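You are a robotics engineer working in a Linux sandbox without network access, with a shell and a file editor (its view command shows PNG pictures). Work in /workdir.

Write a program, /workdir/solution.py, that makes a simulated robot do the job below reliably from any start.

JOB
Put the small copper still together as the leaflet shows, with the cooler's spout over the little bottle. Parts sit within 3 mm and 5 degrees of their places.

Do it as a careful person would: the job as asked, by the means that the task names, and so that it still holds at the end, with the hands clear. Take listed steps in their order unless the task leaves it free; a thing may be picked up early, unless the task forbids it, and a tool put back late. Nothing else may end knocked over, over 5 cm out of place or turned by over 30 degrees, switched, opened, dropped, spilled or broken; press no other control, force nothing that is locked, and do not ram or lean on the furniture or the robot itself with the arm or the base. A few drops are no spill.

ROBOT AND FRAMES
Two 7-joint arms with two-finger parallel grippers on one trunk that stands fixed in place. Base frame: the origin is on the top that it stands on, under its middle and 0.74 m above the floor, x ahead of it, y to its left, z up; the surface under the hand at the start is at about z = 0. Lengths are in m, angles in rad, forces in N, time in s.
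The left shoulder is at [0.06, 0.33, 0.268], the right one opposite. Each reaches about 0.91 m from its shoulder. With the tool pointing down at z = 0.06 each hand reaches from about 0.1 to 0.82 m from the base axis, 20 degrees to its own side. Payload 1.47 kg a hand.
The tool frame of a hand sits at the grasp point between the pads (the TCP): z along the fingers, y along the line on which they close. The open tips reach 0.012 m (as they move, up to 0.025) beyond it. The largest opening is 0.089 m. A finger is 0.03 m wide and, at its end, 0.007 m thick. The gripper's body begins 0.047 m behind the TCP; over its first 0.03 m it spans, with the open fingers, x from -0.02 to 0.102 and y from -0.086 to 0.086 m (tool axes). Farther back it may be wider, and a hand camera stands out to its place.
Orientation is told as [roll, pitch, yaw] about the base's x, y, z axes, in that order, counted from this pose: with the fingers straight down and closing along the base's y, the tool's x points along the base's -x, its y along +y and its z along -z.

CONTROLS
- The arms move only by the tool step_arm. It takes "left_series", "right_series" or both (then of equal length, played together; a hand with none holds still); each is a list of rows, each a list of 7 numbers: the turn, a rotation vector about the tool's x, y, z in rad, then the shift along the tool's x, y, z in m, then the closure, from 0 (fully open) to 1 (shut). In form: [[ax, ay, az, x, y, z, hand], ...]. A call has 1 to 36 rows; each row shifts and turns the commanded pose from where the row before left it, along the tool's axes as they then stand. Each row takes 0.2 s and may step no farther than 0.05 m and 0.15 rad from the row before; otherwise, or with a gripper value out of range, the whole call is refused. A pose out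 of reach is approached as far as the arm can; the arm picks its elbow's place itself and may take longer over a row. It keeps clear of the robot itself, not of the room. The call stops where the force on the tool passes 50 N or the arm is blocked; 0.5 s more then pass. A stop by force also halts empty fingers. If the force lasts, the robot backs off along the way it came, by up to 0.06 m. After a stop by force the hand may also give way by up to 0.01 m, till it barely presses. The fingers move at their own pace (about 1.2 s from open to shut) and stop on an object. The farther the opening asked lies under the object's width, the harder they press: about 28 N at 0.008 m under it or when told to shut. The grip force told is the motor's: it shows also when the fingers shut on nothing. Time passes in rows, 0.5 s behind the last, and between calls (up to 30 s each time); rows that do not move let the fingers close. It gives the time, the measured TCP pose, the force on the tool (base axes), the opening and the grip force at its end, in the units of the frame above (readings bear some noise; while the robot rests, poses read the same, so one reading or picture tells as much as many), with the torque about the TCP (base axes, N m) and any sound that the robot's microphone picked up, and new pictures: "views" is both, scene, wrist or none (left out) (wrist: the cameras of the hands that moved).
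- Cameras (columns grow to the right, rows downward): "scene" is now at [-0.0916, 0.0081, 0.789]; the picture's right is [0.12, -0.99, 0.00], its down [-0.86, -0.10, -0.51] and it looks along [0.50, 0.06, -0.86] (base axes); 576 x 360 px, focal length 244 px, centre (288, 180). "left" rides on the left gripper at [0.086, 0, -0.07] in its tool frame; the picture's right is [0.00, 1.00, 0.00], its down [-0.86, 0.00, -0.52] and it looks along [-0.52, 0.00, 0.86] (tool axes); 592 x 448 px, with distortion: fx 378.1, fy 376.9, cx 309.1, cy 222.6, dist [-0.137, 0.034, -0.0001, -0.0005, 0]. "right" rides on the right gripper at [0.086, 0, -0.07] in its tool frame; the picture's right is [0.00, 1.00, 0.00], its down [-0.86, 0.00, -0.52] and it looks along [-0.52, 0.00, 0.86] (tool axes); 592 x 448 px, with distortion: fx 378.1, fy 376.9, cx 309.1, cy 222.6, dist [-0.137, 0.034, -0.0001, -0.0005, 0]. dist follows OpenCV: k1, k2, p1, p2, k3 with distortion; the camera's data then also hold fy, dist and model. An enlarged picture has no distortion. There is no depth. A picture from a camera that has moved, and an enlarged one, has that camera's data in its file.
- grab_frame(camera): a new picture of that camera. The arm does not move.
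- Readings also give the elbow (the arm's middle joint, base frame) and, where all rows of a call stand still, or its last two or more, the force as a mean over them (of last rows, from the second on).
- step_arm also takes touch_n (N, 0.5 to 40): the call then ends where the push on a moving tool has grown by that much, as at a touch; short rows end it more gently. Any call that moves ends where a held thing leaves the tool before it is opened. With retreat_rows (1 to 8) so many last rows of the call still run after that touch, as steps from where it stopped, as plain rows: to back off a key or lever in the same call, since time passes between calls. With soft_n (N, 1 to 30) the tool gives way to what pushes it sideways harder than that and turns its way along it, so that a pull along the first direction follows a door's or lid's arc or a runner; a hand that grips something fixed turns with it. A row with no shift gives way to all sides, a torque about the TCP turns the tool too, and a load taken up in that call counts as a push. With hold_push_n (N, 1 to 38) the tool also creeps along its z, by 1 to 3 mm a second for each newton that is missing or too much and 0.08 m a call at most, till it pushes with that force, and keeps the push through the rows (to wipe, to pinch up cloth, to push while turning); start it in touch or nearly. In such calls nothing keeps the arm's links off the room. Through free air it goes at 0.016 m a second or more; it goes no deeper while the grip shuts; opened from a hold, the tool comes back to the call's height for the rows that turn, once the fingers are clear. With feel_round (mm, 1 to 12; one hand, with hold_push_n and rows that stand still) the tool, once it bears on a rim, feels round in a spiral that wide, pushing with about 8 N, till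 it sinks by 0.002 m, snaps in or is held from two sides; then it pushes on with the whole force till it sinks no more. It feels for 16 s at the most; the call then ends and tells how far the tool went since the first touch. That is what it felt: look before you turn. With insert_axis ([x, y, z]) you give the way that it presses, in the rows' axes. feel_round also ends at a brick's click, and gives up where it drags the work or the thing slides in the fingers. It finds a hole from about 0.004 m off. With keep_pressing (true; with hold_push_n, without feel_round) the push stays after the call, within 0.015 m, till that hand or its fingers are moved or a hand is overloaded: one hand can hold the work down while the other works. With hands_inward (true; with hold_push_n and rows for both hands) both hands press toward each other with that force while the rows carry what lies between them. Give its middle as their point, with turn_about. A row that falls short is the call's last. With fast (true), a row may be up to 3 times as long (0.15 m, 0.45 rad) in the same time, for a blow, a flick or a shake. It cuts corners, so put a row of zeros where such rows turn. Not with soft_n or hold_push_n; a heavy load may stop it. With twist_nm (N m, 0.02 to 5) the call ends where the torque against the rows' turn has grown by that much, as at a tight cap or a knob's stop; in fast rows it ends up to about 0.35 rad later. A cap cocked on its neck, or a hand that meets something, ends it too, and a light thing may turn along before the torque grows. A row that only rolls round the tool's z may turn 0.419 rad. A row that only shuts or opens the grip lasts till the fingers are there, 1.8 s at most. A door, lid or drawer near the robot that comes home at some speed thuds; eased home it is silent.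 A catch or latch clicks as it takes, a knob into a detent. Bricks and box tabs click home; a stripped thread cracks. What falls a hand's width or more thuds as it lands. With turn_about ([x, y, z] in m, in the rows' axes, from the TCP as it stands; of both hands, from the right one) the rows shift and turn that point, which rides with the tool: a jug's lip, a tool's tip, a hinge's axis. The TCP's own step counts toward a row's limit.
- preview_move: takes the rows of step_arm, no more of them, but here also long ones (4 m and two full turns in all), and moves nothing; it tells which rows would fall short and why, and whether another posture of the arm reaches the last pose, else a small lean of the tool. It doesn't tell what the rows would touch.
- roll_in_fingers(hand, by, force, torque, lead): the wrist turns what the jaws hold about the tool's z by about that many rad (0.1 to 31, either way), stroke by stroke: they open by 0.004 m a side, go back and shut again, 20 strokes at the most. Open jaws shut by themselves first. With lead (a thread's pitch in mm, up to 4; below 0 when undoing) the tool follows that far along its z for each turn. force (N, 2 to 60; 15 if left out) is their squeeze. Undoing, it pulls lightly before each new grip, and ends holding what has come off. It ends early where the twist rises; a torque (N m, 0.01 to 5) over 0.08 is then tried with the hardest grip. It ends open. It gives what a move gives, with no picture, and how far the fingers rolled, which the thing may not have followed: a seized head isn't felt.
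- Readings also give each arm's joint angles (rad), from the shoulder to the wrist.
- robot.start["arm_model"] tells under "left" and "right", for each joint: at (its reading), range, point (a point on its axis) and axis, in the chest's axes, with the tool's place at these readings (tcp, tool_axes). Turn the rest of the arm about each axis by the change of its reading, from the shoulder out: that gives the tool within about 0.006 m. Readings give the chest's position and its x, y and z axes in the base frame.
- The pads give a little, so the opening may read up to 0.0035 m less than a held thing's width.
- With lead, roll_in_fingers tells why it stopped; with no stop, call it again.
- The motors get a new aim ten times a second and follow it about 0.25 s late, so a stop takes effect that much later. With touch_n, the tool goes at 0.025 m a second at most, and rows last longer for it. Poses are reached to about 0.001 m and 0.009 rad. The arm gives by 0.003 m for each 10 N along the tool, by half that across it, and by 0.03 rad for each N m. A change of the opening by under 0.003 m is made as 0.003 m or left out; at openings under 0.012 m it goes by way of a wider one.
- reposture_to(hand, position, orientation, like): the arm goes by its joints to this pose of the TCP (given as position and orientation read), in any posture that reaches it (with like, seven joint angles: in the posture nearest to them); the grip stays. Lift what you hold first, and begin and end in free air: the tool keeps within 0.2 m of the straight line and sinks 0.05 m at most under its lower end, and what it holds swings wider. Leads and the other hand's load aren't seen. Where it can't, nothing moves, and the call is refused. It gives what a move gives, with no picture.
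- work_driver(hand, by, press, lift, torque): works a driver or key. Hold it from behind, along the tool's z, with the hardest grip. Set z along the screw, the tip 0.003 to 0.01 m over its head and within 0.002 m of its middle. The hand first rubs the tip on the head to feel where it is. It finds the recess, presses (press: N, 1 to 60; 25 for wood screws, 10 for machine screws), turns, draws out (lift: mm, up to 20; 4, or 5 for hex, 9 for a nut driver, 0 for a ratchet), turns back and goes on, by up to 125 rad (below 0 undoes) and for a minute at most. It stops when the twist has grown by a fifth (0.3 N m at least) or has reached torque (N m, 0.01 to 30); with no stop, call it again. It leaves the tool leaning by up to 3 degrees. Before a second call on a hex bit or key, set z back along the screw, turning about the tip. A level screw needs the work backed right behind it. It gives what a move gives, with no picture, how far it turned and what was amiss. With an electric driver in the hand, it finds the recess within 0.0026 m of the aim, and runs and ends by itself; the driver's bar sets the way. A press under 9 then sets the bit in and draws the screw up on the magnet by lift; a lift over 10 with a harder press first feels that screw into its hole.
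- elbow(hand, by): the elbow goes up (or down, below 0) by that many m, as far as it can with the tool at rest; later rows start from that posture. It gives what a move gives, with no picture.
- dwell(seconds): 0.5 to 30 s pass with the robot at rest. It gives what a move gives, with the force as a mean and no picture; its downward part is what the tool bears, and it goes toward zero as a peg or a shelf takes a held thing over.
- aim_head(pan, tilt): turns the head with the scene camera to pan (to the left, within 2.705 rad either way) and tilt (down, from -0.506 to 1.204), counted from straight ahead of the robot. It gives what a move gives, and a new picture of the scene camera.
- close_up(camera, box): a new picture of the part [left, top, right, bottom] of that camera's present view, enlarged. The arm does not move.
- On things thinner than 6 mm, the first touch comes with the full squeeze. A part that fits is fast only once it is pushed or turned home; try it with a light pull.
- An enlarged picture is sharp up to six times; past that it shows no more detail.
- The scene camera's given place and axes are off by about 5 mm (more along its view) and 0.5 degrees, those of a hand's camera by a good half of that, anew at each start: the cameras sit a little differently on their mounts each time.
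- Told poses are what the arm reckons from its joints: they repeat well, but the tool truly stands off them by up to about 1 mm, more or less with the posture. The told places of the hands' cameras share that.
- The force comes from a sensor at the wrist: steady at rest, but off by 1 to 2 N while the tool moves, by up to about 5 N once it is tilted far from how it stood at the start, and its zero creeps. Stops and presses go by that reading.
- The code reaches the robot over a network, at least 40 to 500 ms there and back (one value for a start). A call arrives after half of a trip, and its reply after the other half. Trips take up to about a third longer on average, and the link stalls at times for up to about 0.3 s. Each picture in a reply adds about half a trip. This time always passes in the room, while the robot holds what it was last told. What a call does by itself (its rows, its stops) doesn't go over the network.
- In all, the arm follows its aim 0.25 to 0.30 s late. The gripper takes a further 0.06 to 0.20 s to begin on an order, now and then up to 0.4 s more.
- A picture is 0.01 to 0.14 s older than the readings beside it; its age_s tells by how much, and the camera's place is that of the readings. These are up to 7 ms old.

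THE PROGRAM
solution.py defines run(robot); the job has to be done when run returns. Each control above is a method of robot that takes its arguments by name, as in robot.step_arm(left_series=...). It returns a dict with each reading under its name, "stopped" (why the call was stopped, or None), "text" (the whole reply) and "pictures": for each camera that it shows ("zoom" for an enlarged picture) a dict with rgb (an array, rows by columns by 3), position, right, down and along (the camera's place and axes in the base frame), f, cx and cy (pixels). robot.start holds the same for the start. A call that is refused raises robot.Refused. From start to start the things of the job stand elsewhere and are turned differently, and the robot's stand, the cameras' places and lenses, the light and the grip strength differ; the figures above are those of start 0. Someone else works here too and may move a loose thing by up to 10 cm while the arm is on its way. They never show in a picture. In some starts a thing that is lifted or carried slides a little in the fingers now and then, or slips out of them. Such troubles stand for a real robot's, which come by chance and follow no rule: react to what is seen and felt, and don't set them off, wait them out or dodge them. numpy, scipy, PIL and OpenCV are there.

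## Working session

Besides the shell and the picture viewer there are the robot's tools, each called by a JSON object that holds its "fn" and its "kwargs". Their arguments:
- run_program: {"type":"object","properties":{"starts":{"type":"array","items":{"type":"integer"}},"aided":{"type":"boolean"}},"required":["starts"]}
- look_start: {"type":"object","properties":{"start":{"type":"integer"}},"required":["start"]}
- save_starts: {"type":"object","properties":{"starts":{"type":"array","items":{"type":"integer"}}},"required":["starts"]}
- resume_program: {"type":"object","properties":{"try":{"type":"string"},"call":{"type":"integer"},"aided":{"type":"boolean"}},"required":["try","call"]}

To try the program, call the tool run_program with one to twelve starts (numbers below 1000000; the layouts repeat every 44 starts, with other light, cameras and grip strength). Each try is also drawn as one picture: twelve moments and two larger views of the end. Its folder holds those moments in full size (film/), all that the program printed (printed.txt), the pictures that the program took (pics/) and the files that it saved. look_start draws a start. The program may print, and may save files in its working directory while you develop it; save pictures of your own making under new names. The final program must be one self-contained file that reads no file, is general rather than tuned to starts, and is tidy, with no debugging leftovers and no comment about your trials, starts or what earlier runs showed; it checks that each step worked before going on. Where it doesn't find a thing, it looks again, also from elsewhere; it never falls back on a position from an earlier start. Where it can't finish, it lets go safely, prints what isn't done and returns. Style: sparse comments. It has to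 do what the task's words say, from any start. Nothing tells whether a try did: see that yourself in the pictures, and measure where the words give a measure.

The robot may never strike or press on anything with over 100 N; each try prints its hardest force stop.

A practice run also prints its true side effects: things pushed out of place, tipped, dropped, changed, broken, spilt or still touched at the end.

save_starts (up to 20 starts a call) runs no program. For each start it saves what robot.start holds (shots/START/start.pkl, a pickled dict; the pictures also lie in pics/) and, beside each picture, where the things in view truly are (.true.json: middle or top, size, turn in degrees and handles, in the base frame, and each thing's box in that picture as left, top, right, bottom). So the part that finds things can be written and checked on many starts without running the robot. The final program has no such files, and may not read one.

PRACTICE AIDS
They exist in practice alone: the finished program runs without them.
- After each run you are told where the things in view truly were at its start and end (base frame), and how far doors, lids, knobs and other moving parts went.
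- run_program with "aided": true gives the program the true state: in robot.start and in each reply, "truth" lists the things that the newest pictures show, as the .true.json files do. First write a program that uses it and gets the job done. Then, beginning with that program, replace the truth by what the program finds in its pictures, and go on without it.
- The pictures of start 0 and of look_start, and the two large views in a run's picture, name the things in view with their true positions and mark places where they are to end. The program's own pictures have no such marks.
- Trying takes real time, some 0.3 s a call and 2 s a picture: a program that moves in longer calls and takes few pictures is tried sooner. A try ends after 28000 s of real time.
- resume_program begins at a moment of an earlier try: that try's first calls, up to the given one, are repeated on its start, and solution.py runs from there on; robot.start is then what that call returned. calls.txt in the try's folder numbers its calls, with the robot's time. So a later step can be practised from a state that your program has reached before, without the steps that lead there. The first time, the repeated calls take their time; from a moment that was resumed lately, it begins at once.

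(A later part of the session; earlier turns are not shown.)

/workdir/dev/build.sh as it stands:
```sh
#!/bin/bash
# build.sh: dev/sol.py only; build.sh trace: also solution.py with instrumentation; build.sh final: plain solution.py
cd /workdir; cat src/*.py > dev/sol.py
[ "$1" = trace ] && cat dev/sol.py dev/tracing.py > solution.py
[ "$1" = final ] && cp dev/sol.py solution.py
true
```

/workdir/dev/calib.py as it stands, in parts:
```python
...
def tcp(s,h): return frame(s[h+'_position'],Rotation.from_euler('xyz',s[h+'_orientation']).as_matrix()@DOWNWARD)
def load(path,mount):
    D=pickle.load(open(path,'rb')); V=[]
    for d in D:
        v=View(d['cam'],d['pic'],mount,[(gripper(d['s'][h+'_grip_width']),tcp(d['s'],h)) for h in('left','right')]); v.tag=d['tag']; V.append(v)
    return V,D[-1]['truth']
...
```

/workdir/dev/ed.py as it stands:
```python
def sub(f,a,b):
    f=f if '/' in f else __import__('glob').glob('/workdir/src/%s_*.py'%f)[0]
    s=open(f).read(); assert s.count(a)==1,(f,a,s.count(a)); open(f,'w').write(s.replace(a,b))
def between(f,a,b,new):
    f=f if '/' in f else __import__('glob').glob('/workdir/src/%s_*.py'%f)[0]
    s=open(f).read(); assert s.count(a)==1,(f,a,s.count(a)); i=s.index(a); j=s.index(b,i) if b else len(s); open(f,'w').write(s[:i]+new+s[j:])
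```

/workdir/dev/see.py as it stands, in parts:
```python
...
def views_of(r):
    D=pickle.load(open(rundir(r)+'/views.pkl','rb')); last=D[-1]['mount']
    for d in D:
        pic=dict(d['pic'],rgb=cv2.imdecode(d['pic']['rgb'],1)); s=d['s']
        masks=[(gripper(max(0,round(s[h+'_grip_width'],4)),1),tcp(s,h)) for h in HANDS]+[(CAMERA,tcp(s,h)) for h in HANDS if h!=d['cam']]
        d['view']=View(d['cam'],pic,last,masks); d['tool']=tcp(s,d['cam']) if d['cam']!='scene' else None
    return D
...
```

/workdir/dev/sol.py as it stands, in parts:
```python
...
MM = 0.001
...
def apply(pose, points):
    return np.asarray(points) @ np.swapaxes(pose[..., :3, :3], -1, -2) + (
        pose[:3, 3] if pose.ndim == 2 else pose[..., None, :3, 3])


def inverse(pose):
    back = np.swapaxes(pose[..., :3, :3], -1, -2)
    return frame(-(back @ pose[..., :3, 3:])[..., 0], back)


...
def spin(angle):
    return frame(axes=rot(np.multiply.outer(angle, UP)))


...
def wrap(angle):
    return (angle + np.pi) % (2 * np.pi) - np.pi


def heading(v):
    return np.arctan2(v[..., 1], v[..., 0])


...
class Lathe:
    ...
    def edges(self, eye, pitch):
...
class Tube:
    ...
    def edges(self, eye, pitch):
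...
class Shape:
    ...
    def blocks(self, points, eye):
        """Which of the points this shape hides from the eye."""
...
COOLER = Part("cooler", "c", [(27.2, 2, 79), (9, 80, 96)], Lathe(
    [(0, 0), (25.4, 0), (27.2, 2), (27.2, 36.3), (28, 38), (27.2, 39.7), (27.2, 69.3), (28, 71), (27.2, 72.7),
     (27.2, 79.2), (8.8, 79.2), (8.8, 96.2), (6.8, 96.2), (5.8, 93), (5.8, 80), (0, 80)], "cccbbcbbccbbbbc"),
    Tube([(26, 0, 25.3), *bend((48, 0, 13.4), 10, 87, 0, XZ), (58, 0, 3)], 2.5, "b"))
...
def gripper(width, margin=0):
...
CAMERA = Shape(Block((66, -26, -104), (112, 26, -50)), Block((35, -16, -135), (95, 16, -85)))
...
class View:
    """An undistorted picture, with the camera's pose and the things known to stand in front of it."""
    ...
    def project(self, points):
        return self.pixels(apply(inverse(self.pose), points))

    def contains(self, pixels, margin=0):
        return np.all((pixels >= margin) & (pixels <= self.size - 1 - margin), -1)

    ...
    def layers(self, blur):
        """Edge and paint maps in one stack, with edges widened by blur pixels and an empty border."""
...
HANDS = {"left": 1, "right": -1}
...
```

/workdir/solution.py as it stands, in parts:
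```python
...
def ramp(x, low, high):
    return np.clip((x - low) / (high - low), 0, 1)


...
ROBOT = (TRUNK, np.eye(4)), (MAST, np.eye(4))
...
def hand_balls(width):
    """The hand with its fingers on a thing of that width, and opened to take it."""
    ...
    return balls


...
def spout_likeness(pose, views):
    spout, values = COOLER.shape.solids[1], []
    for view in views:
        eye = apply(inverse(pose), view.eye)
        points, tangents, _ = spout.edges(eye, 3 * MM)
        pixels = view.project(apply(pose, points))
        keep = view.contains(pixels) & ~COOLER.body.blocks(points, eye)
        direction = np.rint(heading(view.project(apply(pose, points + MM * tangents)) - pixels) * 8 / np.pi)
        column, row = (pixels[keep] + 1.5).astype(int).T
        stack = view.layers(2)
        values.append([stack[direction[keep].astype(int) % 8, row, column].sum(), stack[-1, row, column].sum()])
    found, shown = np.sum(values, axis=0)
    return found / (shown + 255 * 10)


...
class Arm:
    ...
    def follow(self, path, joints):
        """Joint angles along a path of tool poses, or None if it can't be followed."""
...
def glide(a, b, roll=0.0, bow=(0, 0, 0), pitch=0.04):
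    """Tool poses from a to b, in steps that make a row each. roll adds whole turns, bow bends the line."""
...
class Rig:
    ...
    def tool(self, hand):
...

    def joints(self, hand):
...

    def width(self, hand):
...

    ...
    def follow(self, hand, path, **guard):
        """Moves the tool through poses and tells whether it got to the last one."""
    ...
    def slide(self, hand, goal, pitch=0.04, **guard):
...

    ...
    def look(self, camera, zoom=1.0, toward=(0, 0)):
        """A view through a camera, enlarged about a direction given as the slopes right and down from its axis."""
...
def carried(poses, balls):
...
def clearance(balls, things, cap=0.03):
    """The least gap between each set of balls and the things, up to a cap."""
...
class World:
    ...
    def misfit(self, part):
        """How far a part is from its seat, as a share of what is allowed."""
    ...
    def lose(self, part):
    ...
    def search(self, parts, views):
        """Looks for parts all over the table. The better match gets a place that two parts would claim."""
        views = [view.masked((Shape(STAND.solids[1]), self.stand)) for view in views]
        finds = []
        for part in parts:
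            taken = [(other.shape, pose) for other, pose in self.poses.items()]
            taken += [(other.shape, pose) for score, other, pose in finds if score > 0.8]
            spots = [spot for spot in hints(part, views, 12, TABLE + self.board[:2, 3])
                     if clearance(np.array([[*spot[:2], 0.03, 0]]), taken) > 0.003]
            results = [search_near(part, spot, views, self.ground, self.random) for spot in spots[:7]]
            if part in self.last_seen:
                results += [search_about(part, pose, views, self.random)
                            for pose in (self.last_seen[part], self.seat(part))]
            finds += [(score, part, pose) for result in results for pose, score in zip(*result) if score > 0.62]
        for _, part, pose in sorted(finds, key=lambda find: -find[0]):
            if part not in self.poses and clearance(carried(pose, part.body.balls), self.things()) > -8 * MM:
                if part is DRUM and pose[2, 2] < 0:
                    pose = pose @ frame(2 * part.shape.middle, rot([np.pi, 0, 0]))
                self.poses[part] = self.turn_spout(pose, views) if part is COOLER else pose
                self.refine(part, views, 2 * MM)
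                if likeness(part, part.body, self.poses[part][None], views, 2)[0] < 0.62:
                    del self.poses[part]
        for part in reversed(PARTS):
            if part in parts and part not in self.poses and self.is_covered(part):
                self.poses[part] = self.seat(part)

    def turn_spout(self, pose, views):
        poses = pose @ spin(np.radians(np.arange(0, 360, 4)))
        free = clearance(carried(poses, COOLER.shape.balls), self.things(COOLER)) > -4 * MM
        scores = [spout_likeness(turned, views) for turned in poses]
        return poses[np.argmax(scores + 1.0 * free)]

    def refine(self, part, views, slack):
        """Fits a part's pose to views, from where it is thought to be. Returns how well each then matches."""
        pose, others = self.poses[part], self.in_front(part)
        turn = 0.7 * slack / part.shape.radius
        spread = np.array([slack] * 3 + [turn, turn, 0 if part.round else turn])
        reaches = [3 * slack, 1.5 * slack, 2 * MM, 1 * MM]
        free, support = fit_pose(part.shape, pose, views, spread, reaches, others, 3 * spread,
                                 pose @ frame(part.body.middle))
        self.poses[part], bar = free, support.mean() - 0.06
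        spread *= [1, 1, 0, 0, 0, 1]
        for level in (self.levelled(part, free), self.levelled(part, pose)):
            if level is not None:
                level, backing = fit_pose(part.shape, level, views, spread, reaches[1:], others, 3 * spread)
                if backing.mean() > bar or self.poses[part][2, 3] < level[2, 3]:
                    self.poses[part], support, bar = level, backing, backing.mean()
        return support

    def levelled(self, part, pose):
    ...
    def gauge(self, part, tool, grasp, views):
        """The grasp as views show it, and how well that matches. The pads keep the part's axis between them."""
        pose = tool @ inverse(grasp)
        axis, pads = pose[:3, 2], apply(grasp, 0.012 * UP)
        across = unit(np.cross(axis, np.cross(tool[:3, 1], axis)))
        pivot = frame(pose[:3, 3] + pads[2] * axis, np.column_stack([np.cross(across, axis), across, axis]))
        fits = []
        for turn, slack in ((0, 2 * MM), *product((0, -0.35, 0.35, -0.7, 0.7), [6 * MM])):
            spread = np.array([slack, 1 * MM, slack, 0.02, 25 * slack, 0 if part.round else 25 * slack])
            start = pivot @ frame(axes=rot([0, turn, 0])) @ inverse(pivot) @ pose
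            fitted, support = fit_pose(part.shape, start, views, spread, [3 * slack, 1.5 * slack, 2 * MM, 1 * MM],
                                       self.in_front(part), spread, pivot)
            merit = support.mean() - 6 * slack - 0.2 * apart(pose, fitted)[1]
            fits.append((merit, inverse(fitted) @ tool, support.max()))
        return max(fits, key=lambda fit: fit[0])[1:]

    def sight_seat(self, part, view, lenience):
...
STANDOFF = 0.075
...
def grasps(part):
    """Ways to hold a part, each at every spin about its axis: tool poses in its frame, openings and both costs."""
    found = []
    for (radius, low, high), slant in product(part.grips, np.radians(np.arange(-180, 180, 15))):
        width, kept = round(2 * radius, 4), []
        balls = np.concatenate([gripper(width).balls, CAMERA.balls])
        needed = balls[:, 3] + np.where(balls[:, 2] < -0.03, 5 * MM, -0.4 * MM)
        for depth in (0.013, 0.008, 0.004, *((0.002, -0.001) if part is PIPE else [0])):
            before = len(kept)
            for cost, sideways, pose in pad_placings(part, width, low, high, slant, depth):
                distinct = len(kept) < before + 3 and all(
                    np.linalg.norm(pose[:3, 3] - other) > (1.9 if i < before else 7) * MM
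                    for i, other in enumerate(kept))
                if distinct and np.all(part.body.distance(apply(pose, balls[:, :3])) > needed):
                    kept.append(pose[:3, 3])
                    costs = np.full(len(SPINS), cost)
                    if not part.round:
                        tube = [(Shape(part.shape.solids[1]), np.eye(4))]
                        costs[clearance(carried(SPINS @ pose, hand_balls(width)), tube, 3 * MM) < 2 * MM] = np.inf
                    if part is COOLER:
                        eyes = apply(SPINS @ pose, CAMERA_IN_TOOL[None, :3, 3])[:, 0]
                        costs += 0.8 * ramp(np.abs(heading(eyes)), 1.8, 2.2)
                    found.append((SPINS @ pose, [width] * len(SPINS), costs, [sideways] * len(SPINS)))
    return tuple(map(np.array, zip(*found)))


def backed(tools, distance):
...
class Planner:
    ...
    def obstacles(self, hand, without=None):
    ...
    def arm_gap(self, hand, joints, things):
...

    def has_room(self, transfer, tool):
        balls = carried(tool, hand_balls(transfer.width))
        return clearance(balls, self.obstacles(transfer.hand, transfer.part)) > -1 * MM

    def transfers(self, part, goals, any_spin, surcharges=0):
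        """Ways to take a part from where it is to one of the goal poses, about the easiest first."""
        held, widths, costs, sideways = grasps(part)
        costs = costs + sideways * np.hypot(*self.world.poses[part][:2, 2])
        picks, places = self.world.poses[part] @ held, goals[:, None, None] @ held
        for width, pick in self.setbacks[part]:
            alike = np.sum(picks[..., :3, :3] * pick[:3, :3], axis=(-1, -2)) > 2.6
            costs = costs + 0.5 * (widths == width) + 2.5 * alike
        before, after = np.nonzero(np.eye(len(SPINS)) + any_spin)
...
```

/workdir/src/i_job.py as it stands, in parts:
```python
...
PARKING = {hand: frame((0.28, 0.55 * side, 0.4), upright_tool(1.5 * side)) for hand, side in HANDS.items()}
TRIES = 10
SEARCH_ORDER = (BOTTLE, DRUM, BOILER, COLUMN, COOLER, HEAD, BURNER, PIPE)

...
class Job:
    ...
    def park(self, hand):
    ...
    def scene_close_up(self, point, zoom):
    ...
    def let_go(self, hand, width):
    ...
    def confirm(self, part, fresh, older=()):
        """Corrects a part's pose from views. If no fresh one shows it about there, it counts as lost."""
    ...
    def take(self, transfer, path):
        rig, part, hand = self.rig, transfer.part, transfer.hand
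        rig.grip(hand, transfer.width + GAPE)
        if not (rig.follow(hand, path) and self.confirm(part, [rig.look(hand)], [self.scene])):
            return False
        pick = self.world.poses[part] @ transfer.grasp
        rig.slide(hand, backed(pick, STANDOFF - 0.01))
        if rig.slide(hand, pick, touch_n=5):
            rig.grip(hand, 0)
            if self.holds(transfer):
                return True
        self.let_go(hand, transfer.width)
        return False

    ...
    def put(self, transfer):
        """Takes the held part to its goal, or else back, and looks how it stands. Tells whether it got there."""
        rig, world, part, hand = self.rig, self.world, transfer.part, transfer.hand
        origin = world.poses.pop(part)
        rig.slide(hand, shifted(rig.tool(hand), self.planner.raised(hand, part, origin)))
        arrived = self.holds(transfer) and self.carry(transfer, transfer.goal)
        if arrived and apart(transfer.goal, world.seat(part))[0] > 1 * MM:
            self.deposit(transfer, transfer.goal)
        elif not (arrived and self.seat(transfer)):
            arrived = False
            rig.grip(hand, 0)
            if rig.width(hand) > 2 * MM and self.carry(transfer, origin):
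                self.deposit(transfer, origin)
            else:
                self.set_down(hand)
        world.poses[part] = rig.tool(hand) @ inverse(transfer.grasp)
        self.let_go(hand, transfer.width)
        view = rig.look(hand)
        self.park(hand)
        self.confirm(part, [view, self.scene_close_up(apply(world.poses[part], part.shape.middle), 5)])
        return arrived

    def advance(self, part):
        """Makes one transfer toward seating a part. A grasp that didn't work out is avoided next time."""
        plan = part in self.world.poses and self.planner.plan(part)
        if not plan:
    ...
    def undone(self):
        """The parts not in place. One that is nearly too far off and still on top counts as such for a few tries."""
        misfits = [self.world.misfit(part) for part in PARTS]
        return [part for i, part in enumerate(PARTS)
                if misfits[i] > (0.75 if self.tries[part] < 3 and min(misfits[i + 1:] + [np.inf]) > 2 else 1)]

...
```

View /tmp/a.png

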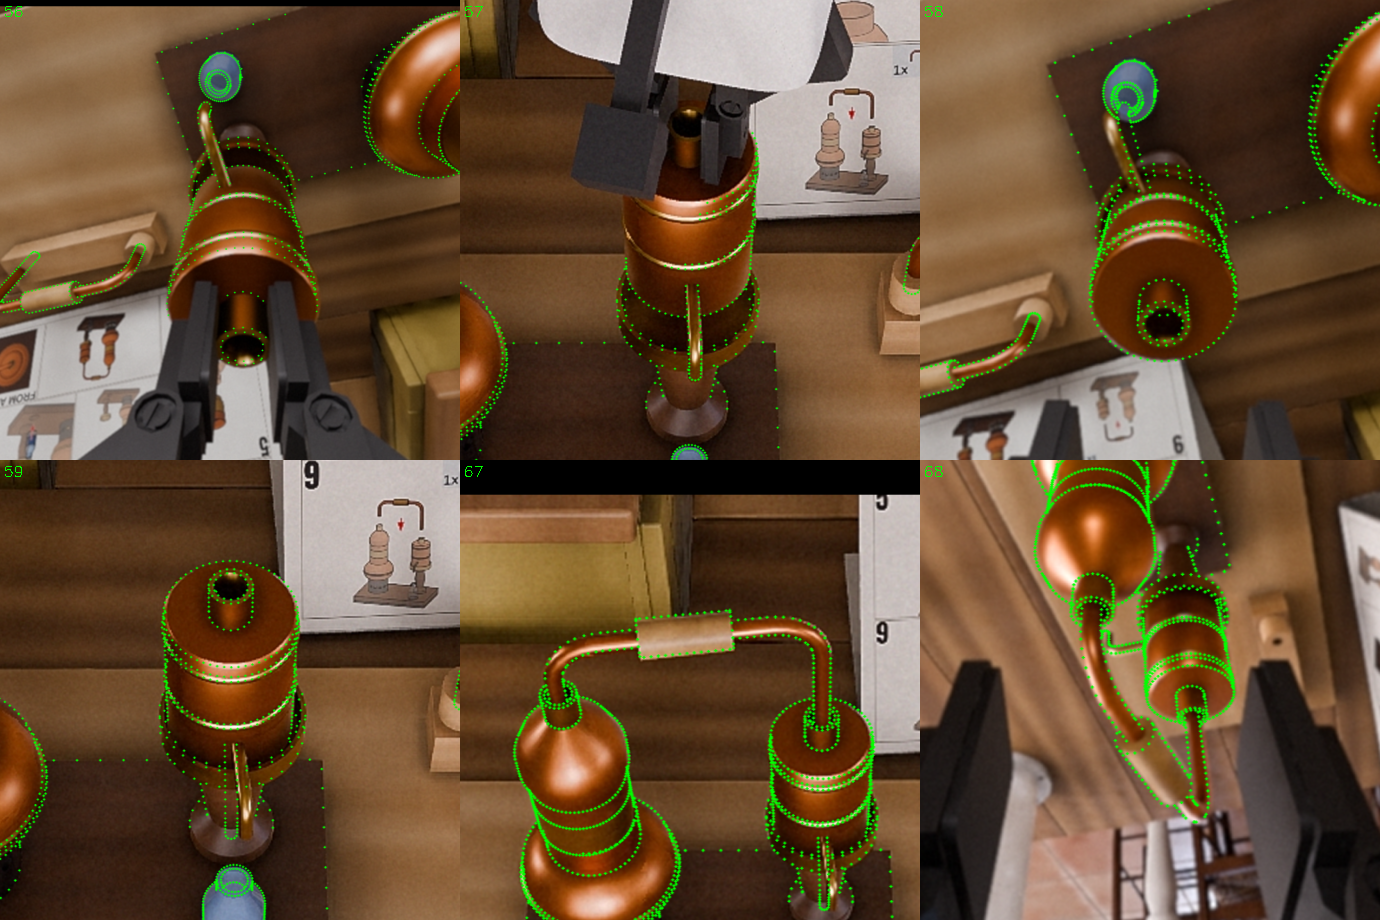

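```bash
cd /workdir && cat > dev/yaw1.py <<'EOF'
import sys; sys.path.insert(0,'dev')
from see import *
ev=[]
for r in sorted(glob.glob('runs/01[6-9]_*')+glob.glob('runs/020_*')):
    try: D=views_of(r)
    except Exception as e: print(r,e); continue
    groups={}
    for i,d in enumerate(D):
        for f in d['fits']:
            if f[1]=='cooler': groups.setdefault((f[0],f[2].tobytes()),[f,[]])[1].append(i)
    for (kind,_),(f,idx) in groups.items():
        d=D[max(idx)]; t=d['truth'].get('copper cooler')
        if t: ev.append(dict(run=r[5:],kind=kind,idx=idx,before=f[2],after=f[3],sup=f[4],truth=t,D=[{k:D[i][k] for k in('cam','pic','s','poses','stand','board') if k in D[i]} for i in idx],mount=D[-1]['mount']))
pickle.dump(ev,open('/tmp/cool.pkl','wb')); print(len(ev))
for e in ev:
    h=np.degrees(heading(e['after'][:3,0])); print(e['run'],e['kind'],e['idx'],'err %.1f'%np.degrees(wrap(np.radians(h-(e['truth']['yaw']-90)))),e['truth']['yaw'],e['truth'].get('tilt'),np.round(e['sup'],2))
EOF
python3 dev/yaw1.py | tail -130
```

```text
runs/019_start18 [Errno 2] No such file or directory: 'runs/019_start18/views.pkl'
runs/019_start2 [Errno 2] No such file or directory: 'runs/019_start2/views.pkl'
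91
016_start0 refine [68, 69] err 0.1 -90.0 0 [0.5 0.5]
016_start0 gauge [70] err -0.2 -90.0 0 0.46
016_start0 refine [71, 72] err 0.2 -90.0 0 [0.5 0.7]
016_start0 refine [79, 80, 81] err -0.9 -90.0 0 [0.6 0.5 0.4]
016_start34 refine [56, 65] err 90.5 -95.0 90 [0.4 0.5]
016_start34 gauge [66] err 0.6 -91.0 1 0.52
016_start34 refine [67, 68] err 0.5 -91.0 0 [0.4 0.7]
016_start34 refine [75, 76, 77] err 1.3 -91.0 0 [0.6 0.6 0.5]
016_start8 refine [55, 56] err -1.0 -90.0 0 [0.3 0.5]
016_start8 gauge [57] err 0.3 -89.0 0 0.53
016_start8 refine [58, 59] err 0.5 -91.0 0 [0.4 0.7]
016_start8 refine [66, 67, 68] err 1.0 -91.0 0 [0.6 0.4 0.6]
017_start25 refine [65, 66] err 0.0 -90.0 0 [0.4 0.4]
017_start25 gauge [67] err -0.6 -90.0 0 0.51
017_start25 refine [68, 69] err 0.3 -90.0 0 [0.5 0.6]
017_start25 refine [76, 77, 78] err -0.5 -90.0 0 [0.5 0.5 0.5]
017_start38 refine [66, 67] err 90.2 -86.0 90 [0.5 0.4]
017_start38 gauge [68] err 0.0 -90.0 0 0.45
017_start38 refine [69, 70] err 0.4 -90.0 0 [0.5 0.7]
017_start38 refine [77, 78, 79] err 0.7 -90.0 0 [0.7 0.6 0.6]
017_start4 refine [48, 49] err -0.3 -90.0 0 [0.4 0.5]
017_start4 gauge [50] err 0.5 -90.0 0 0.55
017_start4 refine [51, 52] err -0.4 -90.0 0 [0.4 0.7]
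017_start4 refine [59, 60, 61] err -0.6 -90.0 0 [0.6 0.5 0.5]
017_start5 refine [38, 39] err -0.3 -90.0 0 [0.4 0.5]
017_start5 gauge [40] err 0.8 -90.0 0 0.51
017_start5 refine [41, 42] err 0.3 -91.0 0 [0.4 0.7]
017_start5 refine [49, 50, 51] err 0.9 -91.0 0 [0.6 0.5 0.6]
018_start1 refine [67, 68] err 0.1 40.0 0 [0.5 0.5]
018_start1 gauge [69] err 0.1 -90.0 0 0.51
018_start1 refine [70, 71] err 0.2 -89.0 0 [0.6 0.6]
018_start10 refine [83, 84] err 0.5 -90.0 0 [0.5 0.5]
018_start10 gauge [85] err 0.5 -90.0 0 0.52
018_start10 refine [86, 87] err 0.1 -90.0 0 [0.5 0.5]
018_start11 refine [48, 49] err -0.0 -90.0 0 [0.5 0.5]
018_start11 gauge [50] err 1.3 -90.0 0 0.53
018_start11 refine [51, 52] err 0.4 -91.0 0 [0.6 0.5]
018_start11 refine [59, 60, 61] err -0.5 -91.0 0 [0.6 0.6 0.5]
018_start15 refine [60, 61] err -0.6 -90.0 0 [0.5 0.5]
018_start15 gauge [62] err -0.8 -89.0 1 0.55
018_start15 refine [63, 64] err -0.5 -89.0 0 [0.6 0.5]
018_start15 refine [71, 72, 73] err -0.8 -89.0 0 [0.6 0.5 0.6]
018_start16 refine [49, 50] err -0.1 -90.0 0 [0.5 0.5]
018_start16 gauge [51] err -0.1 -90.0 0 0.58
018_start16 refine [52, 53] err -0.3 -90.0 0 [0.5 0.7]
018_start16 refine [60, 61, 62] err -0.1 -90.0 0 [0.6 0.5 0.6]
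018_start18 refine [48, 49] err 0.3 -90.0 0 [0.5 0.4]
018_start18 gauge [50] err -0.9 -90.0 0 0.55
018_start18 refine [51, 52] err -1.7 -89.0 0 [0.4 0.6]
018_start18 refine [60, 61, 62] err -0.2 -89.0 0 [0.6 0.5 0.6]
018_start19 refine [48, 49] err -0.5 -90.0 0 [0.3 0.4]
018_start19 gauge [50] err 0.1 -89.0 1 0.55
018_start19 refine [51, 52] err -0.3 -90.0 0 [0.4 0.6]
018_start19 refine [59, 60, 61] err 0.1 -90.0 0 [0.6 0.4 0.6]
018_start2 refine [56, 57] err 0.5 -90.0 0 [0.4 0.5]
018_start2 gauge [58] err 0.1 -90.0 0 0.59
018_start2 refine [59, 60] err 0.3 -90.0 0 [0.5 0.7]
018_start2 refine [89, 90, 91] err -0.4 -90.0 0 [0.6 0.3 0.6]
020_start1 refine [59, 60] err 0.1 40.0 0 [0.5 0.5]
020_start1 gauge [61, 62] err 0.1 -90.0 0 0.5
020_start1 refine [63, 64] err 0.2 -90.0 0 [0.5 0.6]
020_start1 refine [72, 73, 74] err 0.4 -90.0 0 [0.6 0.5 0.5]
020_start10 refine [56, 57] err 0.4 -90.0 0 [0.5 0.5]
020_start10 gauge [58, 59] err 0.2 -90.0 0 0.59
020_start10 refine [60, 61] err 0.2 -91.0 0 [0.6 0.5]
020_start10 refine [69, 70, 71] err 0.2 -91.0 0 [0.5 0.6 0.5]
020_start12 refine [56, 57] err 0.1 -90.0 0 [0.6 0.5]
020_start12 gauge [58, 59] err 0.3 -90.0 0 0.73
020_start12 refine [60, 61] err -0.5 -90.0 0 [0.6 0.6]
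020_start12 refine [81, 82, 83] err -0.3 -90.0 0 [0.5 0.5 0.5]
020_start21 refine [50, 51] err 0.1 -90.0 0 [0.5 0.4]
020_start21 gauge [52, 53] err 0.4 -90.0 0 0.55
020_start21 refine [54, 55] err 0.4 -91.0 0 [0.4 0.6]
020_start21 refine [63, 64, 65] err 0.9 -91.0 0 [0.6 0.4 0.5]
020_start24 refine [56, 57] err -0.1 -90.0 0 [0.5 0.5]
020_start24 gauge [58, 59] err -0.7 -90.0 0 0.54
020_start24 refine [60, 61] err -0.4 -90.0 0 [0.6 0.6]
020_start24 refine [69, 70, 71] err 0.1 -90.0 0 [0.6 0.5 0.6]
020_start3 refine [44, 45] err 0.3 -90.0 0 [0.  0.5]
020_start3 refine [46, 55] err 0.5 -90.0 0 [0.4 0.5]
020_start3 gauge [56, 57] err 0.3 -88.0 0 0.62
020_start3 refine [58, 59] err -5.9 -84.0 0 [0.4 0.6]
020_start3 refine [67, 68, 69] err -4.6 -84.0 0 [0.5 0.3 0.4]
020_start39 refine [51, 52] err -0.2 -99.0 0 [0.6 0.6]
020_start39 gauge [53, 54] err 0.9 -90.0 0 0.52
020_start39 refine [55, 56] err 0.1 -91.0 0 [0.5 0.6]
020_start39 refine [64, 65, 66] err 0.5 -91.0 0 [0.7 0.6 0.4]
020_start6 refine [46, 47] err -0.2 -90.0 0 [0.5 0.4]
020_start6 gauge [48, 49] err -0.2 -90.0 0 0.58
020_start6 refine [50, 51] err -0.1 -89.0 0 [0.6 0.5]
020_start6 refine [59, 60, 61] err -0.2 -89.0 0 [0.5 0.5 0.6]
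```

```bash
cd /workdir && cat > dev/yaw2.py <<'EOF'
import sys; sys.path.insert(0,'dev')
from see import *
ev=pickle.load(open('/tmp/cool.pkl','rb'))
def mk(d,mount):
    pic=dict(d['pic'],rgb=cv2.imdecode(d['pic']['rgb'],1)); s=d['s']
    masks=[(gripper(max(0,round(s[h+'_grip_width'],4)),1),tcp(s,h)) for h in HANDS]+[(CAMERA,tcp(s,h)) for h in HANDS if h!=d['cam']]
    return View(d['cam'],pic,mount,masks)
def sl(pose,views,blur):
    spout, values = COOLER.shape.solids[1], []
    for view in views:
        eye = apply(inverse(pose), view.eye)
        points, tangents, _ = spout.edges(eye, 1.5 * MM)
        pixels = view.project(apply(pose, points))
        keep = view.contains(pixels) & ~COOLER.body.blocks(points, eye)
        direction = np.rint(heading(view.project(apply(pose, points + MM * tangents)) - pixels) * 8 / np.pi)
        column, row = (pixels[keep] + 1.5).astype(int).T
        stack = view.layers(blur)
        values.append([stack[direction[keep].astype(int) % 8, row, column].sum(), stack[-1, row, column].sum()])
    found, shown = np.sum(values, axis=0)
    return found / (shown + 255 * 20)
turns=np.arange(-25,25.1,1.0)
for e in ev:
    if e['truth'].get('tilt',0)>10: continue
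    views=[mk(d,e['mount']) for d in e['D']]
    h=np.degrees(heading(e['after'][:3,0])); e0=np.degrees(wrap(np.radians(h-(e['truth']['yaw']-90))))
    out=[]
    for blur in (2,4):
        s=np.array([sl(e['after']@spin(np.radians(t)),views,blur) for t in turns]); i=s.argmax()
        far=np.abs(turns-turns[i])>3
        out.append('%5.1f %.2f/%.2f'%(e0+turns[i],s[i],s[far].max()))
    print(e['run'],e['kind'][:3],e['idx'][0],'%5.1f'%e0,'|',*out)
EOF
time python3 dev/yaw2.py
```

```text
016_start0 ref 68   0.1 |   0.1 0.63/0.46   0.1 0.70/0.57
016_start0 gau 70  -0.2 |  -0.2 0.65/0.34  -0.2 0.67/0.37
016_start0 ref 71   0.2 |   0.2 0.77/0.38   0.2 0.78/0.51
016_start0 ref 79  -0.9 |   0.1 0.66/0.54  -0.9 0.75/0.70
016_start34 gau 66   0.6 |   1.6 0.60/0.58   0.6 0.68/0.62
016_start34 ref 67   0.5 |   0.5 0.69/0.51   0.5 0.74/0.65
016_start34 ref 75   1.3 |   0.3 0.67/0.53   0.3 0.76/0.71
016_start8 ref 55  -1.0 |  -1.0 0.59/0.39  -1.0 0.67/0.55
016_start8 gau 57   0.3 |   0.3 0.51/0.19   0.3 0.56/0.30
016_start8 ref 58   0.5 |   0.5 0.68/0.36   0.5 0.72/0.52
016_start8 ref 66   1.0 |  -0.0 0.72/0.57  -0.0 0.78/0.71
017_start25 ref 65   0.0 |   1.0 0.56/0.37   1.0 0.64/0.53
017_start25 gau 67  -0.6 |   0.4 0.59/0.19   0.4 0.61/0.35
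017_start25 ref 68   0.3 |   0.3 0.64/0.37   0.3 0.68/0.51
017_start25 ref 76  -0.5 |  -0.5 0.64/0.51  -0.5 0.73/0.66
017_start38 gau 68   0.0 |  -1.0 0.12/0.02  -1.0 0.12/0.04
017_start38 ref 69   0.4 |   0.4 0.71/0.36   0.4 0.74/0.55
017_start38 ref 77   0.7 |  -0.3 0.72/0.59   0.7 0.80/0.73
017_start4 ref 48  -0.3 |  -0.3 0.59/0.41  -0.3 0.68/0.56
017_start4 gau 50   0.5 |   0.5 0.54/0.17   0.5 0.57/0.28
017_start4 ref 51  -0.4 |  -0.4 0.64/0.39  -0.4 0.71/0.53
017_start4 ref 59  -0.6 |   0.4 0.70/0.57   0.4 0.78/0.72
017_start5 ref 38  -0.3 |  -0.3 0.61/0.43  -0.3 0.68/0.56
017_start5 gau 40   0.8 |   0.8 0.53/0.17   0.8 0.57/0.28
017_start5 ref 41   0.3 |   0.3 0.64/0.40   0.3 0.69/0.53
017_start5 ref 49   0.9 |  -0.1 0.73/0.56  -0.1 0.79/0.70
018_start1 ref 67   0.1 |   0.1 0.59/0.37   0.1 0.62/0.47
018_start1 gau 69   0.1 |   0.1 0.69/0.33   0.1 0.70/0.35
018_start1 ref 70   0.2 |   0.2 0.77/0.38   0.2 0.79/0.52
018_start10 ref 83   0.5 |  -0.5 0.59/0.40  -0.5 0.67/0.57
018_start10 gau 85   0.5 |   0.5 0.64/0.19   0.5 0.65/0.35
018_start10 ref 86   0.1 |   0.1 0.67/0.30   0.1 0.71/0.48
018_start11 ref 48  -0.0 |  -0.0 0.60/0.39  -0.0 0.66/0.54
018_start11 gau 50   1.3 |   1.3 0.62/0.22   1.3 0.64/0.38
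018_start11 ref 51   0.4 |   0.4 0.67/0.37   0.4 0.70/0.52
018_start11 ref 59  -0.5 |   0.5 0.69/0.58  -0.5 0.77/0.69
018_start15 ref 60  -0.6 |  -0.6 0.65/0.44   0.4 0.71/0.60
018_start15 gau 62  -0.8 |   0.2 0.63/0.22   0.2 0.64/0.36
018_start15 ref 63  -0.5 |  -0.5 0.66/0.37  -0.5 0.71/0.55
018_start15 ref 71  -0.8 |  -0.8 0.69/0.56  -0.8 0.78/0.71
018_start16 ref 49  -0.1 |  -0.1 0.62/0.47  -0.1 0.70/0.57
018_start16 gau 51  -0.1 |  -0.1 0.63/0.31  -0.1 0.65/0.37
018_start16 ref 52  -0.3 |  -0.3 0.73/0.44  -0.3 0.76/0.58
018_start16 ref 60  -0.1 |  -0.1 0.73/0.59  -0.1 0.79/0.73
018_start18 ref 48   0.3 |   0.3 0.57/0.38   0.3 0.64/0.54
018_start18 gau 50  -0.9 |  -0.9 0.72/0.28  -0.9 0.72/0.39
018_start18 ref 51  -1.7 |  -0.7 0.67/0.40  -0.7 0.74/0.55
018_start18 ref 60  -0.2 |  -0.2 0.74/0.59  -1.2 0.80/0.70
018_start19 ref 48  -0.5 |  -0.5 0.55/0.37  -0.5 0.64/0.52
018_start19 gau 50   0.1 |   0.1 0.54/0.19   0.1 0.57/0.32
018_start19 ref 51  -0.3 |  -0.3 0.64/0.38  -0.3 0.70/0.54
018_start19 ref 59   0.1 |   0.1 0.68/0.61  -1.9 0.76/0.73
018_start2 ref 56   0.5 |   0.5 0.58/0.43   0.5 0.68/0.55
018_start2 gau 58   0.1 |   0.1 0.60/0.33   0.1 0.62/0.47
018_start2 ref 59   0.3 |   0.3 0.74/0.41   0.3 0.77/0.58
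018_start2 ref 89  -0.4 |  -0.4 0.66/0.53  -0.4 0.75/0.69
020_start1 ref 59   0.1 |   0.1 0.61/0.38   0.1 0.62/0.46
020_start1 gau 61   0.1 |   0.1 0.47/0.23   0.1 0.48/0.25
020_start1 ref 63   0.2 |   0.2 0.77/0.34   0.2 0.78/0.48
020_start1 ref 72   0.4 |  -0.6 0.66/0.51  -0.6 0.75/0.66
020_start10 ref 56   0.4 |  -0.6 0.54/0.33  -0.6 0.63/0.51
020_start10 gau 58   0.2 |   0.2 0.67/0.34   0.2 0.71/0.45
020_start10 ref 60   0.2 |   0.2 0.68/0.28   0.2 0.72/0.46
020_start10 ref 69   0.2 |   0.2 0.74/0.54   0.2 0.79/0.70
020_start12 ref 56   0.1 |   0.1 0.63/0.42   1.1 0.69/0.61
020_start12 gau 58   0.3 |   0.3 0.69/0.35   0.3 0.72/0.50
020_start12 ref 60  -0.5 |  -0.5 0.69/0.36  -0.5 0.73/0.53
020_start12 ref 81  -0.3 |  -0.3 0.65/0.53  -1.3 0.74/0.69
020_start21 ref 50   0.1 |   0.1 0.57/0.35   0.1 0.66/0.53
020_start21 gau 52   0.4 |  -0.6 0.70/0.36  -0.6 0.74/0.51
020_start21 ref 54   0.4 |   0.4 0.61/0.42   1.4 0.69/0.53
020_start21 ref 63   0.9 |   0.9 0.67/0.54   0.9 0.76/0.70
020_start24 ref 56  -0.1 |  -0.1 0.59/0.41  -0.1 0.66/0.56
020_start24 gau 58  -0.7 |  -0.7 0.68/0.32  -0.7 0.70/0.44
020_start24 ref 60  -0.4 |  -0.4 0.70/0.34  -0.4 0.72/0.53
020_start24 ref 69   0.1 |  -0.9 0.70/0.54  -0.9 0.77/0.70
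020_start3 ref 44   0.3 |   0.3 0.31/0.26   0.3 0.36/0.33
020_start3 ref 46   0.5 |   0.5 0.59/0.43   0.5 0.66/0.57
020_start3 gau 56   0.3 |   0.3 0.69/0.35   0.3 0.72/0.46
020_start3 ref 58  -5.9 |   0.1 0.69/0.33   1.1 0.73/0.51
020_start3 ref 67  -4.6 |  -0.6 0.67/0.54  -0.6 0.77/0.71
020_start39 ref 51  -0.2 |  -0.2 0.60/0.37  -0.2 0.64/0.48
020_start39 gau 53   0.9 |   0.9 0.69/0.32   0.9 0.70/0.39
020_start39 ref 55   0.1 |   0.1 0.76/0.38   0.1 0.78/0.50
020_start39 ref 64   0.5 |   0.5 0.71/0.55  -0.5 0.78/0.71
020_start6 ref 46  -0.2 |   0.8 0.55/0.36   0.8 0.64/0.53
020_start6 gau 48  -0.2 |  -0.2 0.68/0.36  -0.2 0.71/0.48
020_start6 ref 50  -0.1 |  -0.1 0.65/0.35  -0.1 0.69/0.51
020_start6 ref 59  -0.2 |  -0.2 0.68/0.56  -1.2 0.75/0.67
real	0m32.714s
user	0m32.005s
sys	0m2.155s
```

```bash
cd /workdir && grep -h "PLAN cooler" runs/01[6-8]_*/log.txt runs/020_*/log.txt | cut -c1-170; sed -n 182,202p runs/020_start3/log.txt | cut -c1-220
```

```text
1138 231 PLAN cooler 9s r w54 c1.4 pick (330 -301 73) lean 0 to -88 cam -179 place (377 -56 183) lean 0 to -180 cam -180
1080 205 PLAN cooler 10s r w54 c4.9 pick (163 8 39) lean 18 to -160 cam -7 place (377 -69 174) lean 75 to -90 cam -90
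 922 180 PLAN cooler 8s l w54 c1.6 pick (280 -245 71) lean 15 to 90 cam -90 place (327 0 181) lean 15 to 90 cam -90
1168 213 PLAN cooler 12s r w54 c1.5 pick (330 -251 73) lean 0 to 87 cam -90 place (377 -6 183) lean 0 to -180 cam -90
1269 212 PLAN cooler 11s r w54 c5.6 pick (119 -125 35) lean 28 to 178 cam -174 place (329 -63 174) lean 60 to -75 cam 105
 969 166 PLAN cooler 7s l w54 c1.9 pick (279 -296 71) lean 15 to 90 cam -90 place (326 -50 181) lean 15 to 90 cam -90
 711 130 PLAN cooler 13s l w54 c1.5 pick (279 -245 71) lean 15 to 89 cam -91 place (326 1 181) lean 15 to 90 cam -90
1178 225 PLAN cooler 4s r w54 c1.4 pick (335 -320 73) lean 0 to 65 cam -49 place (377 -105 183) lean 0 to -180 cam 180
1323 292 PLAN cooler 10s r w54 c1.5 pick (329 -300 73) lean 0 to -60 cam -90 place (376 -54 183) lean 0 to -180 cam -90
 853 167 PLAN cooler 7s r w54 c1.5 pick (330 -250 73) lean 0 to 92 cam -90 place (377 -5 183) lean 0 to -180 cam -90
1048 200 PLAN cooler 11s r w54 c1.5 pick (330 -249 73) lean 0 to 113 cam -90 place (376 -5 183) lean 0 to -180 cam -90
 904 171 PLAN cooler 11s r w54 c1.8 pick (286 -302 71) lean 15 to -14 cam 166 place (333 -57 181) lean 15 to -15 cam 165
 940 168 PLAN cooler 7s r w54 c1.7 pick (280 -150 73) lean 0 to 75 cam 135 place (326 95 183) lean 0 to -180 cam 135
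 984 166 PLAN cooler 12s l w54 c1.5 pick (280 -245 71) lean 15 to 91 cam -89 place (327 0 181) lean 15 to 90 cam -90
1052 199 PLAN cooler 11s r w54 c1.9 pick (285 -303 71) lean 15 to -30 cam 150 place (332 -58 181) lean 15 to -30 cam 150
1043 192 PLAN cooler 9s r w54 c1.5 pick (335 -320 73) lean 0 to 173 cam -49 place (377 -105 183) lean 0 to -180 cam 180
 925 184 PLAN cooler 8s r w54 c1.5 pick (329 -300 73) lean 0 to -134 cam -75 place (376 -54 183) lean 0 to -180 cam -75
 851 175 PLAN cooler 5s l w54 c1.2 pick (280 -201 73) lean 0 to 139 cam -136 place (328 44 183) lean 0 to -180 cam -135
 807 163 PLAN cooler 10s r w54 c1.5 pick (330 -301 73) lean 0 to 91 cam -90 place (378 -56 183) lean 0 to -180 cam -90
 968 181 PLAN cooler 11s l w54 c1.4 pick (331 -199 73) lean 0 to -9 cam -150 place (378 45 183) lean 0 to -180 cam -150
 661 142 PLAN cooler 9s r w54 c1.4 pick (330 -250 73) lean 0 to -2 cam -89 place (377 -5 183) lean 0 to -180 cam -90
 803 166 PLAN cooler 18s r w18 c1.3 pick (391 -181 116) lean 0 to -22 cam 166 place (377 -5 226) lean 0 to -180 cam 165
 708 159 PLAN cooler 6s l w54 c1.0 pick (272 -150 73) lean 0 to 60 cam 172 place (328 44 183) lean 0 to -180 cam -180
 625 148 PLAN cooler 10s l w54 c1.4 pick (330 -201 73) lean 0 to 108 cam -120 place (377 44 183) lean 0 to -180 cam -120
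 803 166 PLAN cooler 18s r w18 c1.3 pick (391 -181 116) lean 0 to -22 cam 166 place (377 -5 226) lean 0 to -180 cam 165
 805 167     grip r 38 ->38.0 F [ 0.3  0.6 -0.8]
 811 168     go r 19  (391 -181 191) lean 0 to -22 cam 166 off [-0.6  0.1  0.6] mm [0.1 0.3 0.1] deg F [ 0.2  0.4 -0.7] w38.0 
 814 169   refine #55 cooler sup 0.39 0.53 (390.3 -181.0 12.0) tilt 0.0 to -39 moved [-0.9 -0.1  0. ] mm [ 0.  -0.  -0.5] deg  |err [ 0.  -0.1  0.1] tilt 0 yaw -90.0
 815 170     go r 1  (390 -181 181) lean 0 to -47 cam 166 off [-0.2  0.3 -0.2] mm [ 0.1 -0.3  0.2] deg F [ 0.3  0.5 -0.7] w38.0 
 819 171     go r 2 {'touch_n': 5} (390 -181 116) lean 0 to -16 cam 166 off [0.3 0.2 0.4] mm [ 0.1 -0.1 -0.3] deg F [0.7 0.7 0.7] w38.0 
 824 172     grip r 0 ->17.2 F [0.  0.4 1.8]
 828 173     go r 3  (390 -181 222) lean 0 to 165 cam 165 off [ 0.5 -0.1 -1.2] mm [0. 0. 0.] deg F [ 0.5  0.6 -2.6] w17.2 
 834 174     go r 10  (377 -5 256) lean 0 to -180 cam 165 off [-0.   0.4  1.2] mm [-0.  -0.1  0.3] deg F [ 0.5  0.5 -2.6] w17.2 
 837 176   gauge #56 cooler sup 0.62 in tool [-0.6 -0.2  3. ] mm [-0.1  0.5 -2.1] deg  |err [ 1.1 -0.2 -1.7] tilt 0 yaw -88.0
 837 176   seat [-0.5  0.3  0. ] mm [0. 0. 0.] deg
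 841 177     go r 1  (375 -4 259) lean 0 to 157 cam 163 off [ 0.6 -0.1 -0.3] mm [ 0.   0.4 -0.2] deg F [ 0.3  0.3 -2.6] w17.2 
 843 178     go r 1 {'touch_n': 5} (375 -4 248) lean 0 to 157 cam 163 off [-0.3 -0.4 -0.7] mm [ 0.1 -0.2 -0.1] deg F [ 0.5  0.5 -2.4] w17.2 
 851 179       STOP step_arm stopped in row 17 (right hand): TOUCH
 851 179     go r 17 {'touch_n': 4} (375 -4 223) lean 0 to 157 cam 163 off [0.4 0.2 4.4] mm [ 0.1 -0.2 -0.1] deg F [ 0.6  0.4 -2.5] w16.8 SHORT
 851 179   lower -1.6 [ 0.4  0.2 -1.6] mm [ 0.1 -0.2 -0.1] deg F [ 0.6  0.4 -2.5]
 854 180     grip r 38 ->38.4 F [ 0.5  0.5 -0.8]
 859 181     go r 2 {'touch_n': 12} (375 -4 303) lean 1 to 174 cam 163 off [-0.1  0.  -0.3] mm [ 0.  -0.  -0.1] deg F [ 0.4  0.5 -1.1] w38.4 
 868 183     go r 20  (280 -550 400) lean 0 to -180 cam 94 off [-1.8  1.   3.1] mm [-0.4  0.1 -0.1] deg F [ 0.4  0.7 -0.8] w38.4 
 869 184   refine #58 cooler sup 0.43 0.57 (376.2 -4.2 122.0) tilt 0.0 to -166 moved [-1.4  0.6  1.6] mm [-0.1  0.2  0.3] deg  |err [-0.1  1.8  0.1] tilt 0 yaw -84.0
 869 184 PUT cooler True misfit 0.54 [-1.2  1.2  0. ] mm [ 0.  -0.   0.2] deg
```

```bash
cd /workdir && cat dev/ed.py && python3 - <<'EOF'
import sys; sys.path.insert(0,'dev')
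from ed import *
sub('d',"spout.edges(eye, 3 * MM)","spout.edges(eye, 1.5 * MM)")
sub('d',"return found / (shown + 255 * 10)","return found / (shown + 255 * 20)")
sub('g',"self.turn_spout(pose, views) if part is COOLER else pose","self.spout_found(part, pose, views, np.arange(0, 360, 4))")
between('g',"    def turn_spout(","    def refine(",'''    def spout_found(self, part, pose, views, degrees=np.arange(-24, 25)):
        """The pose, spun to where the views show the spout if the part has one. A fit may catch just one edge of it."""
        if part is not COOLER:
            return pose
        poses = pose @ spin(np.radians(degrees))
        free = clearance(carried(poses, part.shape.balls), self.things(part)) > -4 * MM
        scores = [spout_likeness(turned, views) for turned in poses]
        return poses[np.argmax(scores + 1.0 * free + 0.04 * (degrees == 0))]

''')
sub('g',"""                    self.poses[part], support, bar = level, backing, backing.mean()
""","""                    self.poses[part], support, bar = level, backing, backing.mean()
        self.poses[part] = self.spout_found(part, self.poses[part], views)
""")
sub('g',"""            fits.append((merit, inverse(fitted) @ tool, support.max()))
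        return max(fits, key=lambda fit: fit[0])[1:]
""","""            fits.append((merit, fitted, support.max()))
        _, fitted, support = max(fits, key=lambda fit: fit[0])
        return inverse(self.spout_found(part, fitted, views)) @ tool, support
""")
sub('h',"costs += 0.8 * ramp(np.abs(heading(eyes)), 1.8, 2.2)","costs += 0.8 * ramp(np.abs(heading(eyes)), 1.8, 2.2) + 0.012 / radius - 0.44")
between('h',"    def has_room(","    def transfers(",'''    def has_room(self, transfer, tool):
        """Whether the hand fits at a pose, and the arm can go straight there as it now stands."""
        rig, hand = self.rig, transfer.hand
        track = rig.arms[hand].follow(glide(rig.tool(hand), tool), rig.joints(hand))
        things = self.obstacles(hand, transfer.part)
        return (track is not None and self.arm_gap(hand, track, things[len(ROBOT):]).min() > -8 * MM
                and clearance(carried(tool, hand_balls(transfer.width)), things) > -1 * MM)

''')
sub('i',"""        pick = self.world.poses[part] @ transfer.grasp
        rig.slide(hand, backed(pick, STANDOFF - 0.01))
""","""        pick = self.world.poses[part] @ transfer.grasp
        if not self.planner.has_room(transfer, pick):
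            return False
        rig.slide(hand, backed(pick, STANDOFF - 0.01))
""")
sub('i',"""        world.poses[part] = rig.tool(hand) @ inverse(transfer.grasp)
        self.let_go(hand, transfer.width)
        view = rig.look(hand)
        self.park(hand)
        self.confirm(part, [view, self.scene_close_up(apply(world.poses[part], part.shape.middle), 5)])
        return arrived
""","""        world.poses[part] = rig.tool(hand) @ inverse(transfer.grasp)
        if rig.width(hand) < 2 * MM:
            world.lose(part)
        self.let_go(hand, transfer.width)
        view = rig.look(hand)
        self.park(hand)
        if part in world.poses:
            self.confirm(part, [view, self.scene_close_up(apply(world.poses[part], part.shape.middle), 5)])
        return arrived and not NEARLY < world.misfit(part) < 3
""")
sub('i',"(0.75 if self.tries","(NEARLY if self.tries")
sub('i',"TRIES = 10\n","TRIES, NEARLY = 10, 0.75\n")
EOF
grep -n "confirm" src/i_job.py; bash dev/build.sh trace; python3 -c "import ast;ast.parse(open('solution.py').read())"; awk 'length>120{print FILENAME": "FNR}' src/*.py
```

```text
def sub(f,a,b):
    f=f if '/' in f else __import__('glob').glob('/workdir/src/%s_*.py'%f)[0]
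    s=open(f).read(); assert s.count(a)==1,(f,a,s.count(a)); open(f,'w').write(s.replace(a,b))
def between(f,a,b,new):
    f=f if '/' in f else __import__('glob').glob('/workdir/src/%s_*.py'%f)[0]
    s=open(f).read(); assert s.count(a)==1,(f,a,s.count(a)); i=s.index(a); j=s.index(b,i) if b else len(s); open(f,'w').write(s[:i]+new+s[j:])
111:    def confirm(self, part, fresh, older=()):
126:        if not (rig.follow(hand, path) and self.confirm(part, [rig.look(hand)], [self.scene])):
209:            self.confirm(part, [view, self.scene_close_up(apply(world.poses[part], part.shape.middle), 5)])
```

```bash
cd /workdir && python3 - <<'EOF'
import sys; sys.path.insert(0,'dev')
from ed import *
sub('h'," + 0.012 / radius - 0.44"," + 0.9 * (radius < 0.02)")
EOF
bash dev/build.sh trace; cat dev/lg.sh dev/ls.sh; df -h /workdir | tail -1; du -sh runs
```

```text
#!/bin/bash
# lg.sh 012:35 [from-regex] [n] : condensed log
d=runs/${1/:/_start}; grep -vE "^ *[0-9]+ +[0-9]+     (go|grip)|TOUCH" $d/log.txt | sed -n "/${2:-.}/,\$p" | head -${3:-40} | sed -E 's/ +/ /g; s/\[ /[/g; s/ \]/]/g; s/ mm//g; s/ deg//g' | cut -c1-170
#!/bin/bash
# ls.sh 016:1 [from-regex] [n]: events only
d=runs/${1/:/_start}; sed -n "/${2:-.}/,\$p" $d/log.txt | grep -E "PLAN|PUT|search|found|REPOS|refused|NOTE|STOP|TRAVEL|MISF|MOVED|calibrate|Error|File" | grep -v TOUCH | head -${3:-40} | sed -E 's/^ *[0-9]+ +//; s/ +/ /g; s/\[ /[/g; s/ \]/]/g; s/ mm//g; s/ deg//g; s/views .*//; s/ lean 0 to -?[0-9]+//g' | cut -c1-150
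/dev/vda        252G  3.9G   78G   5% /
2.3G	runs
```

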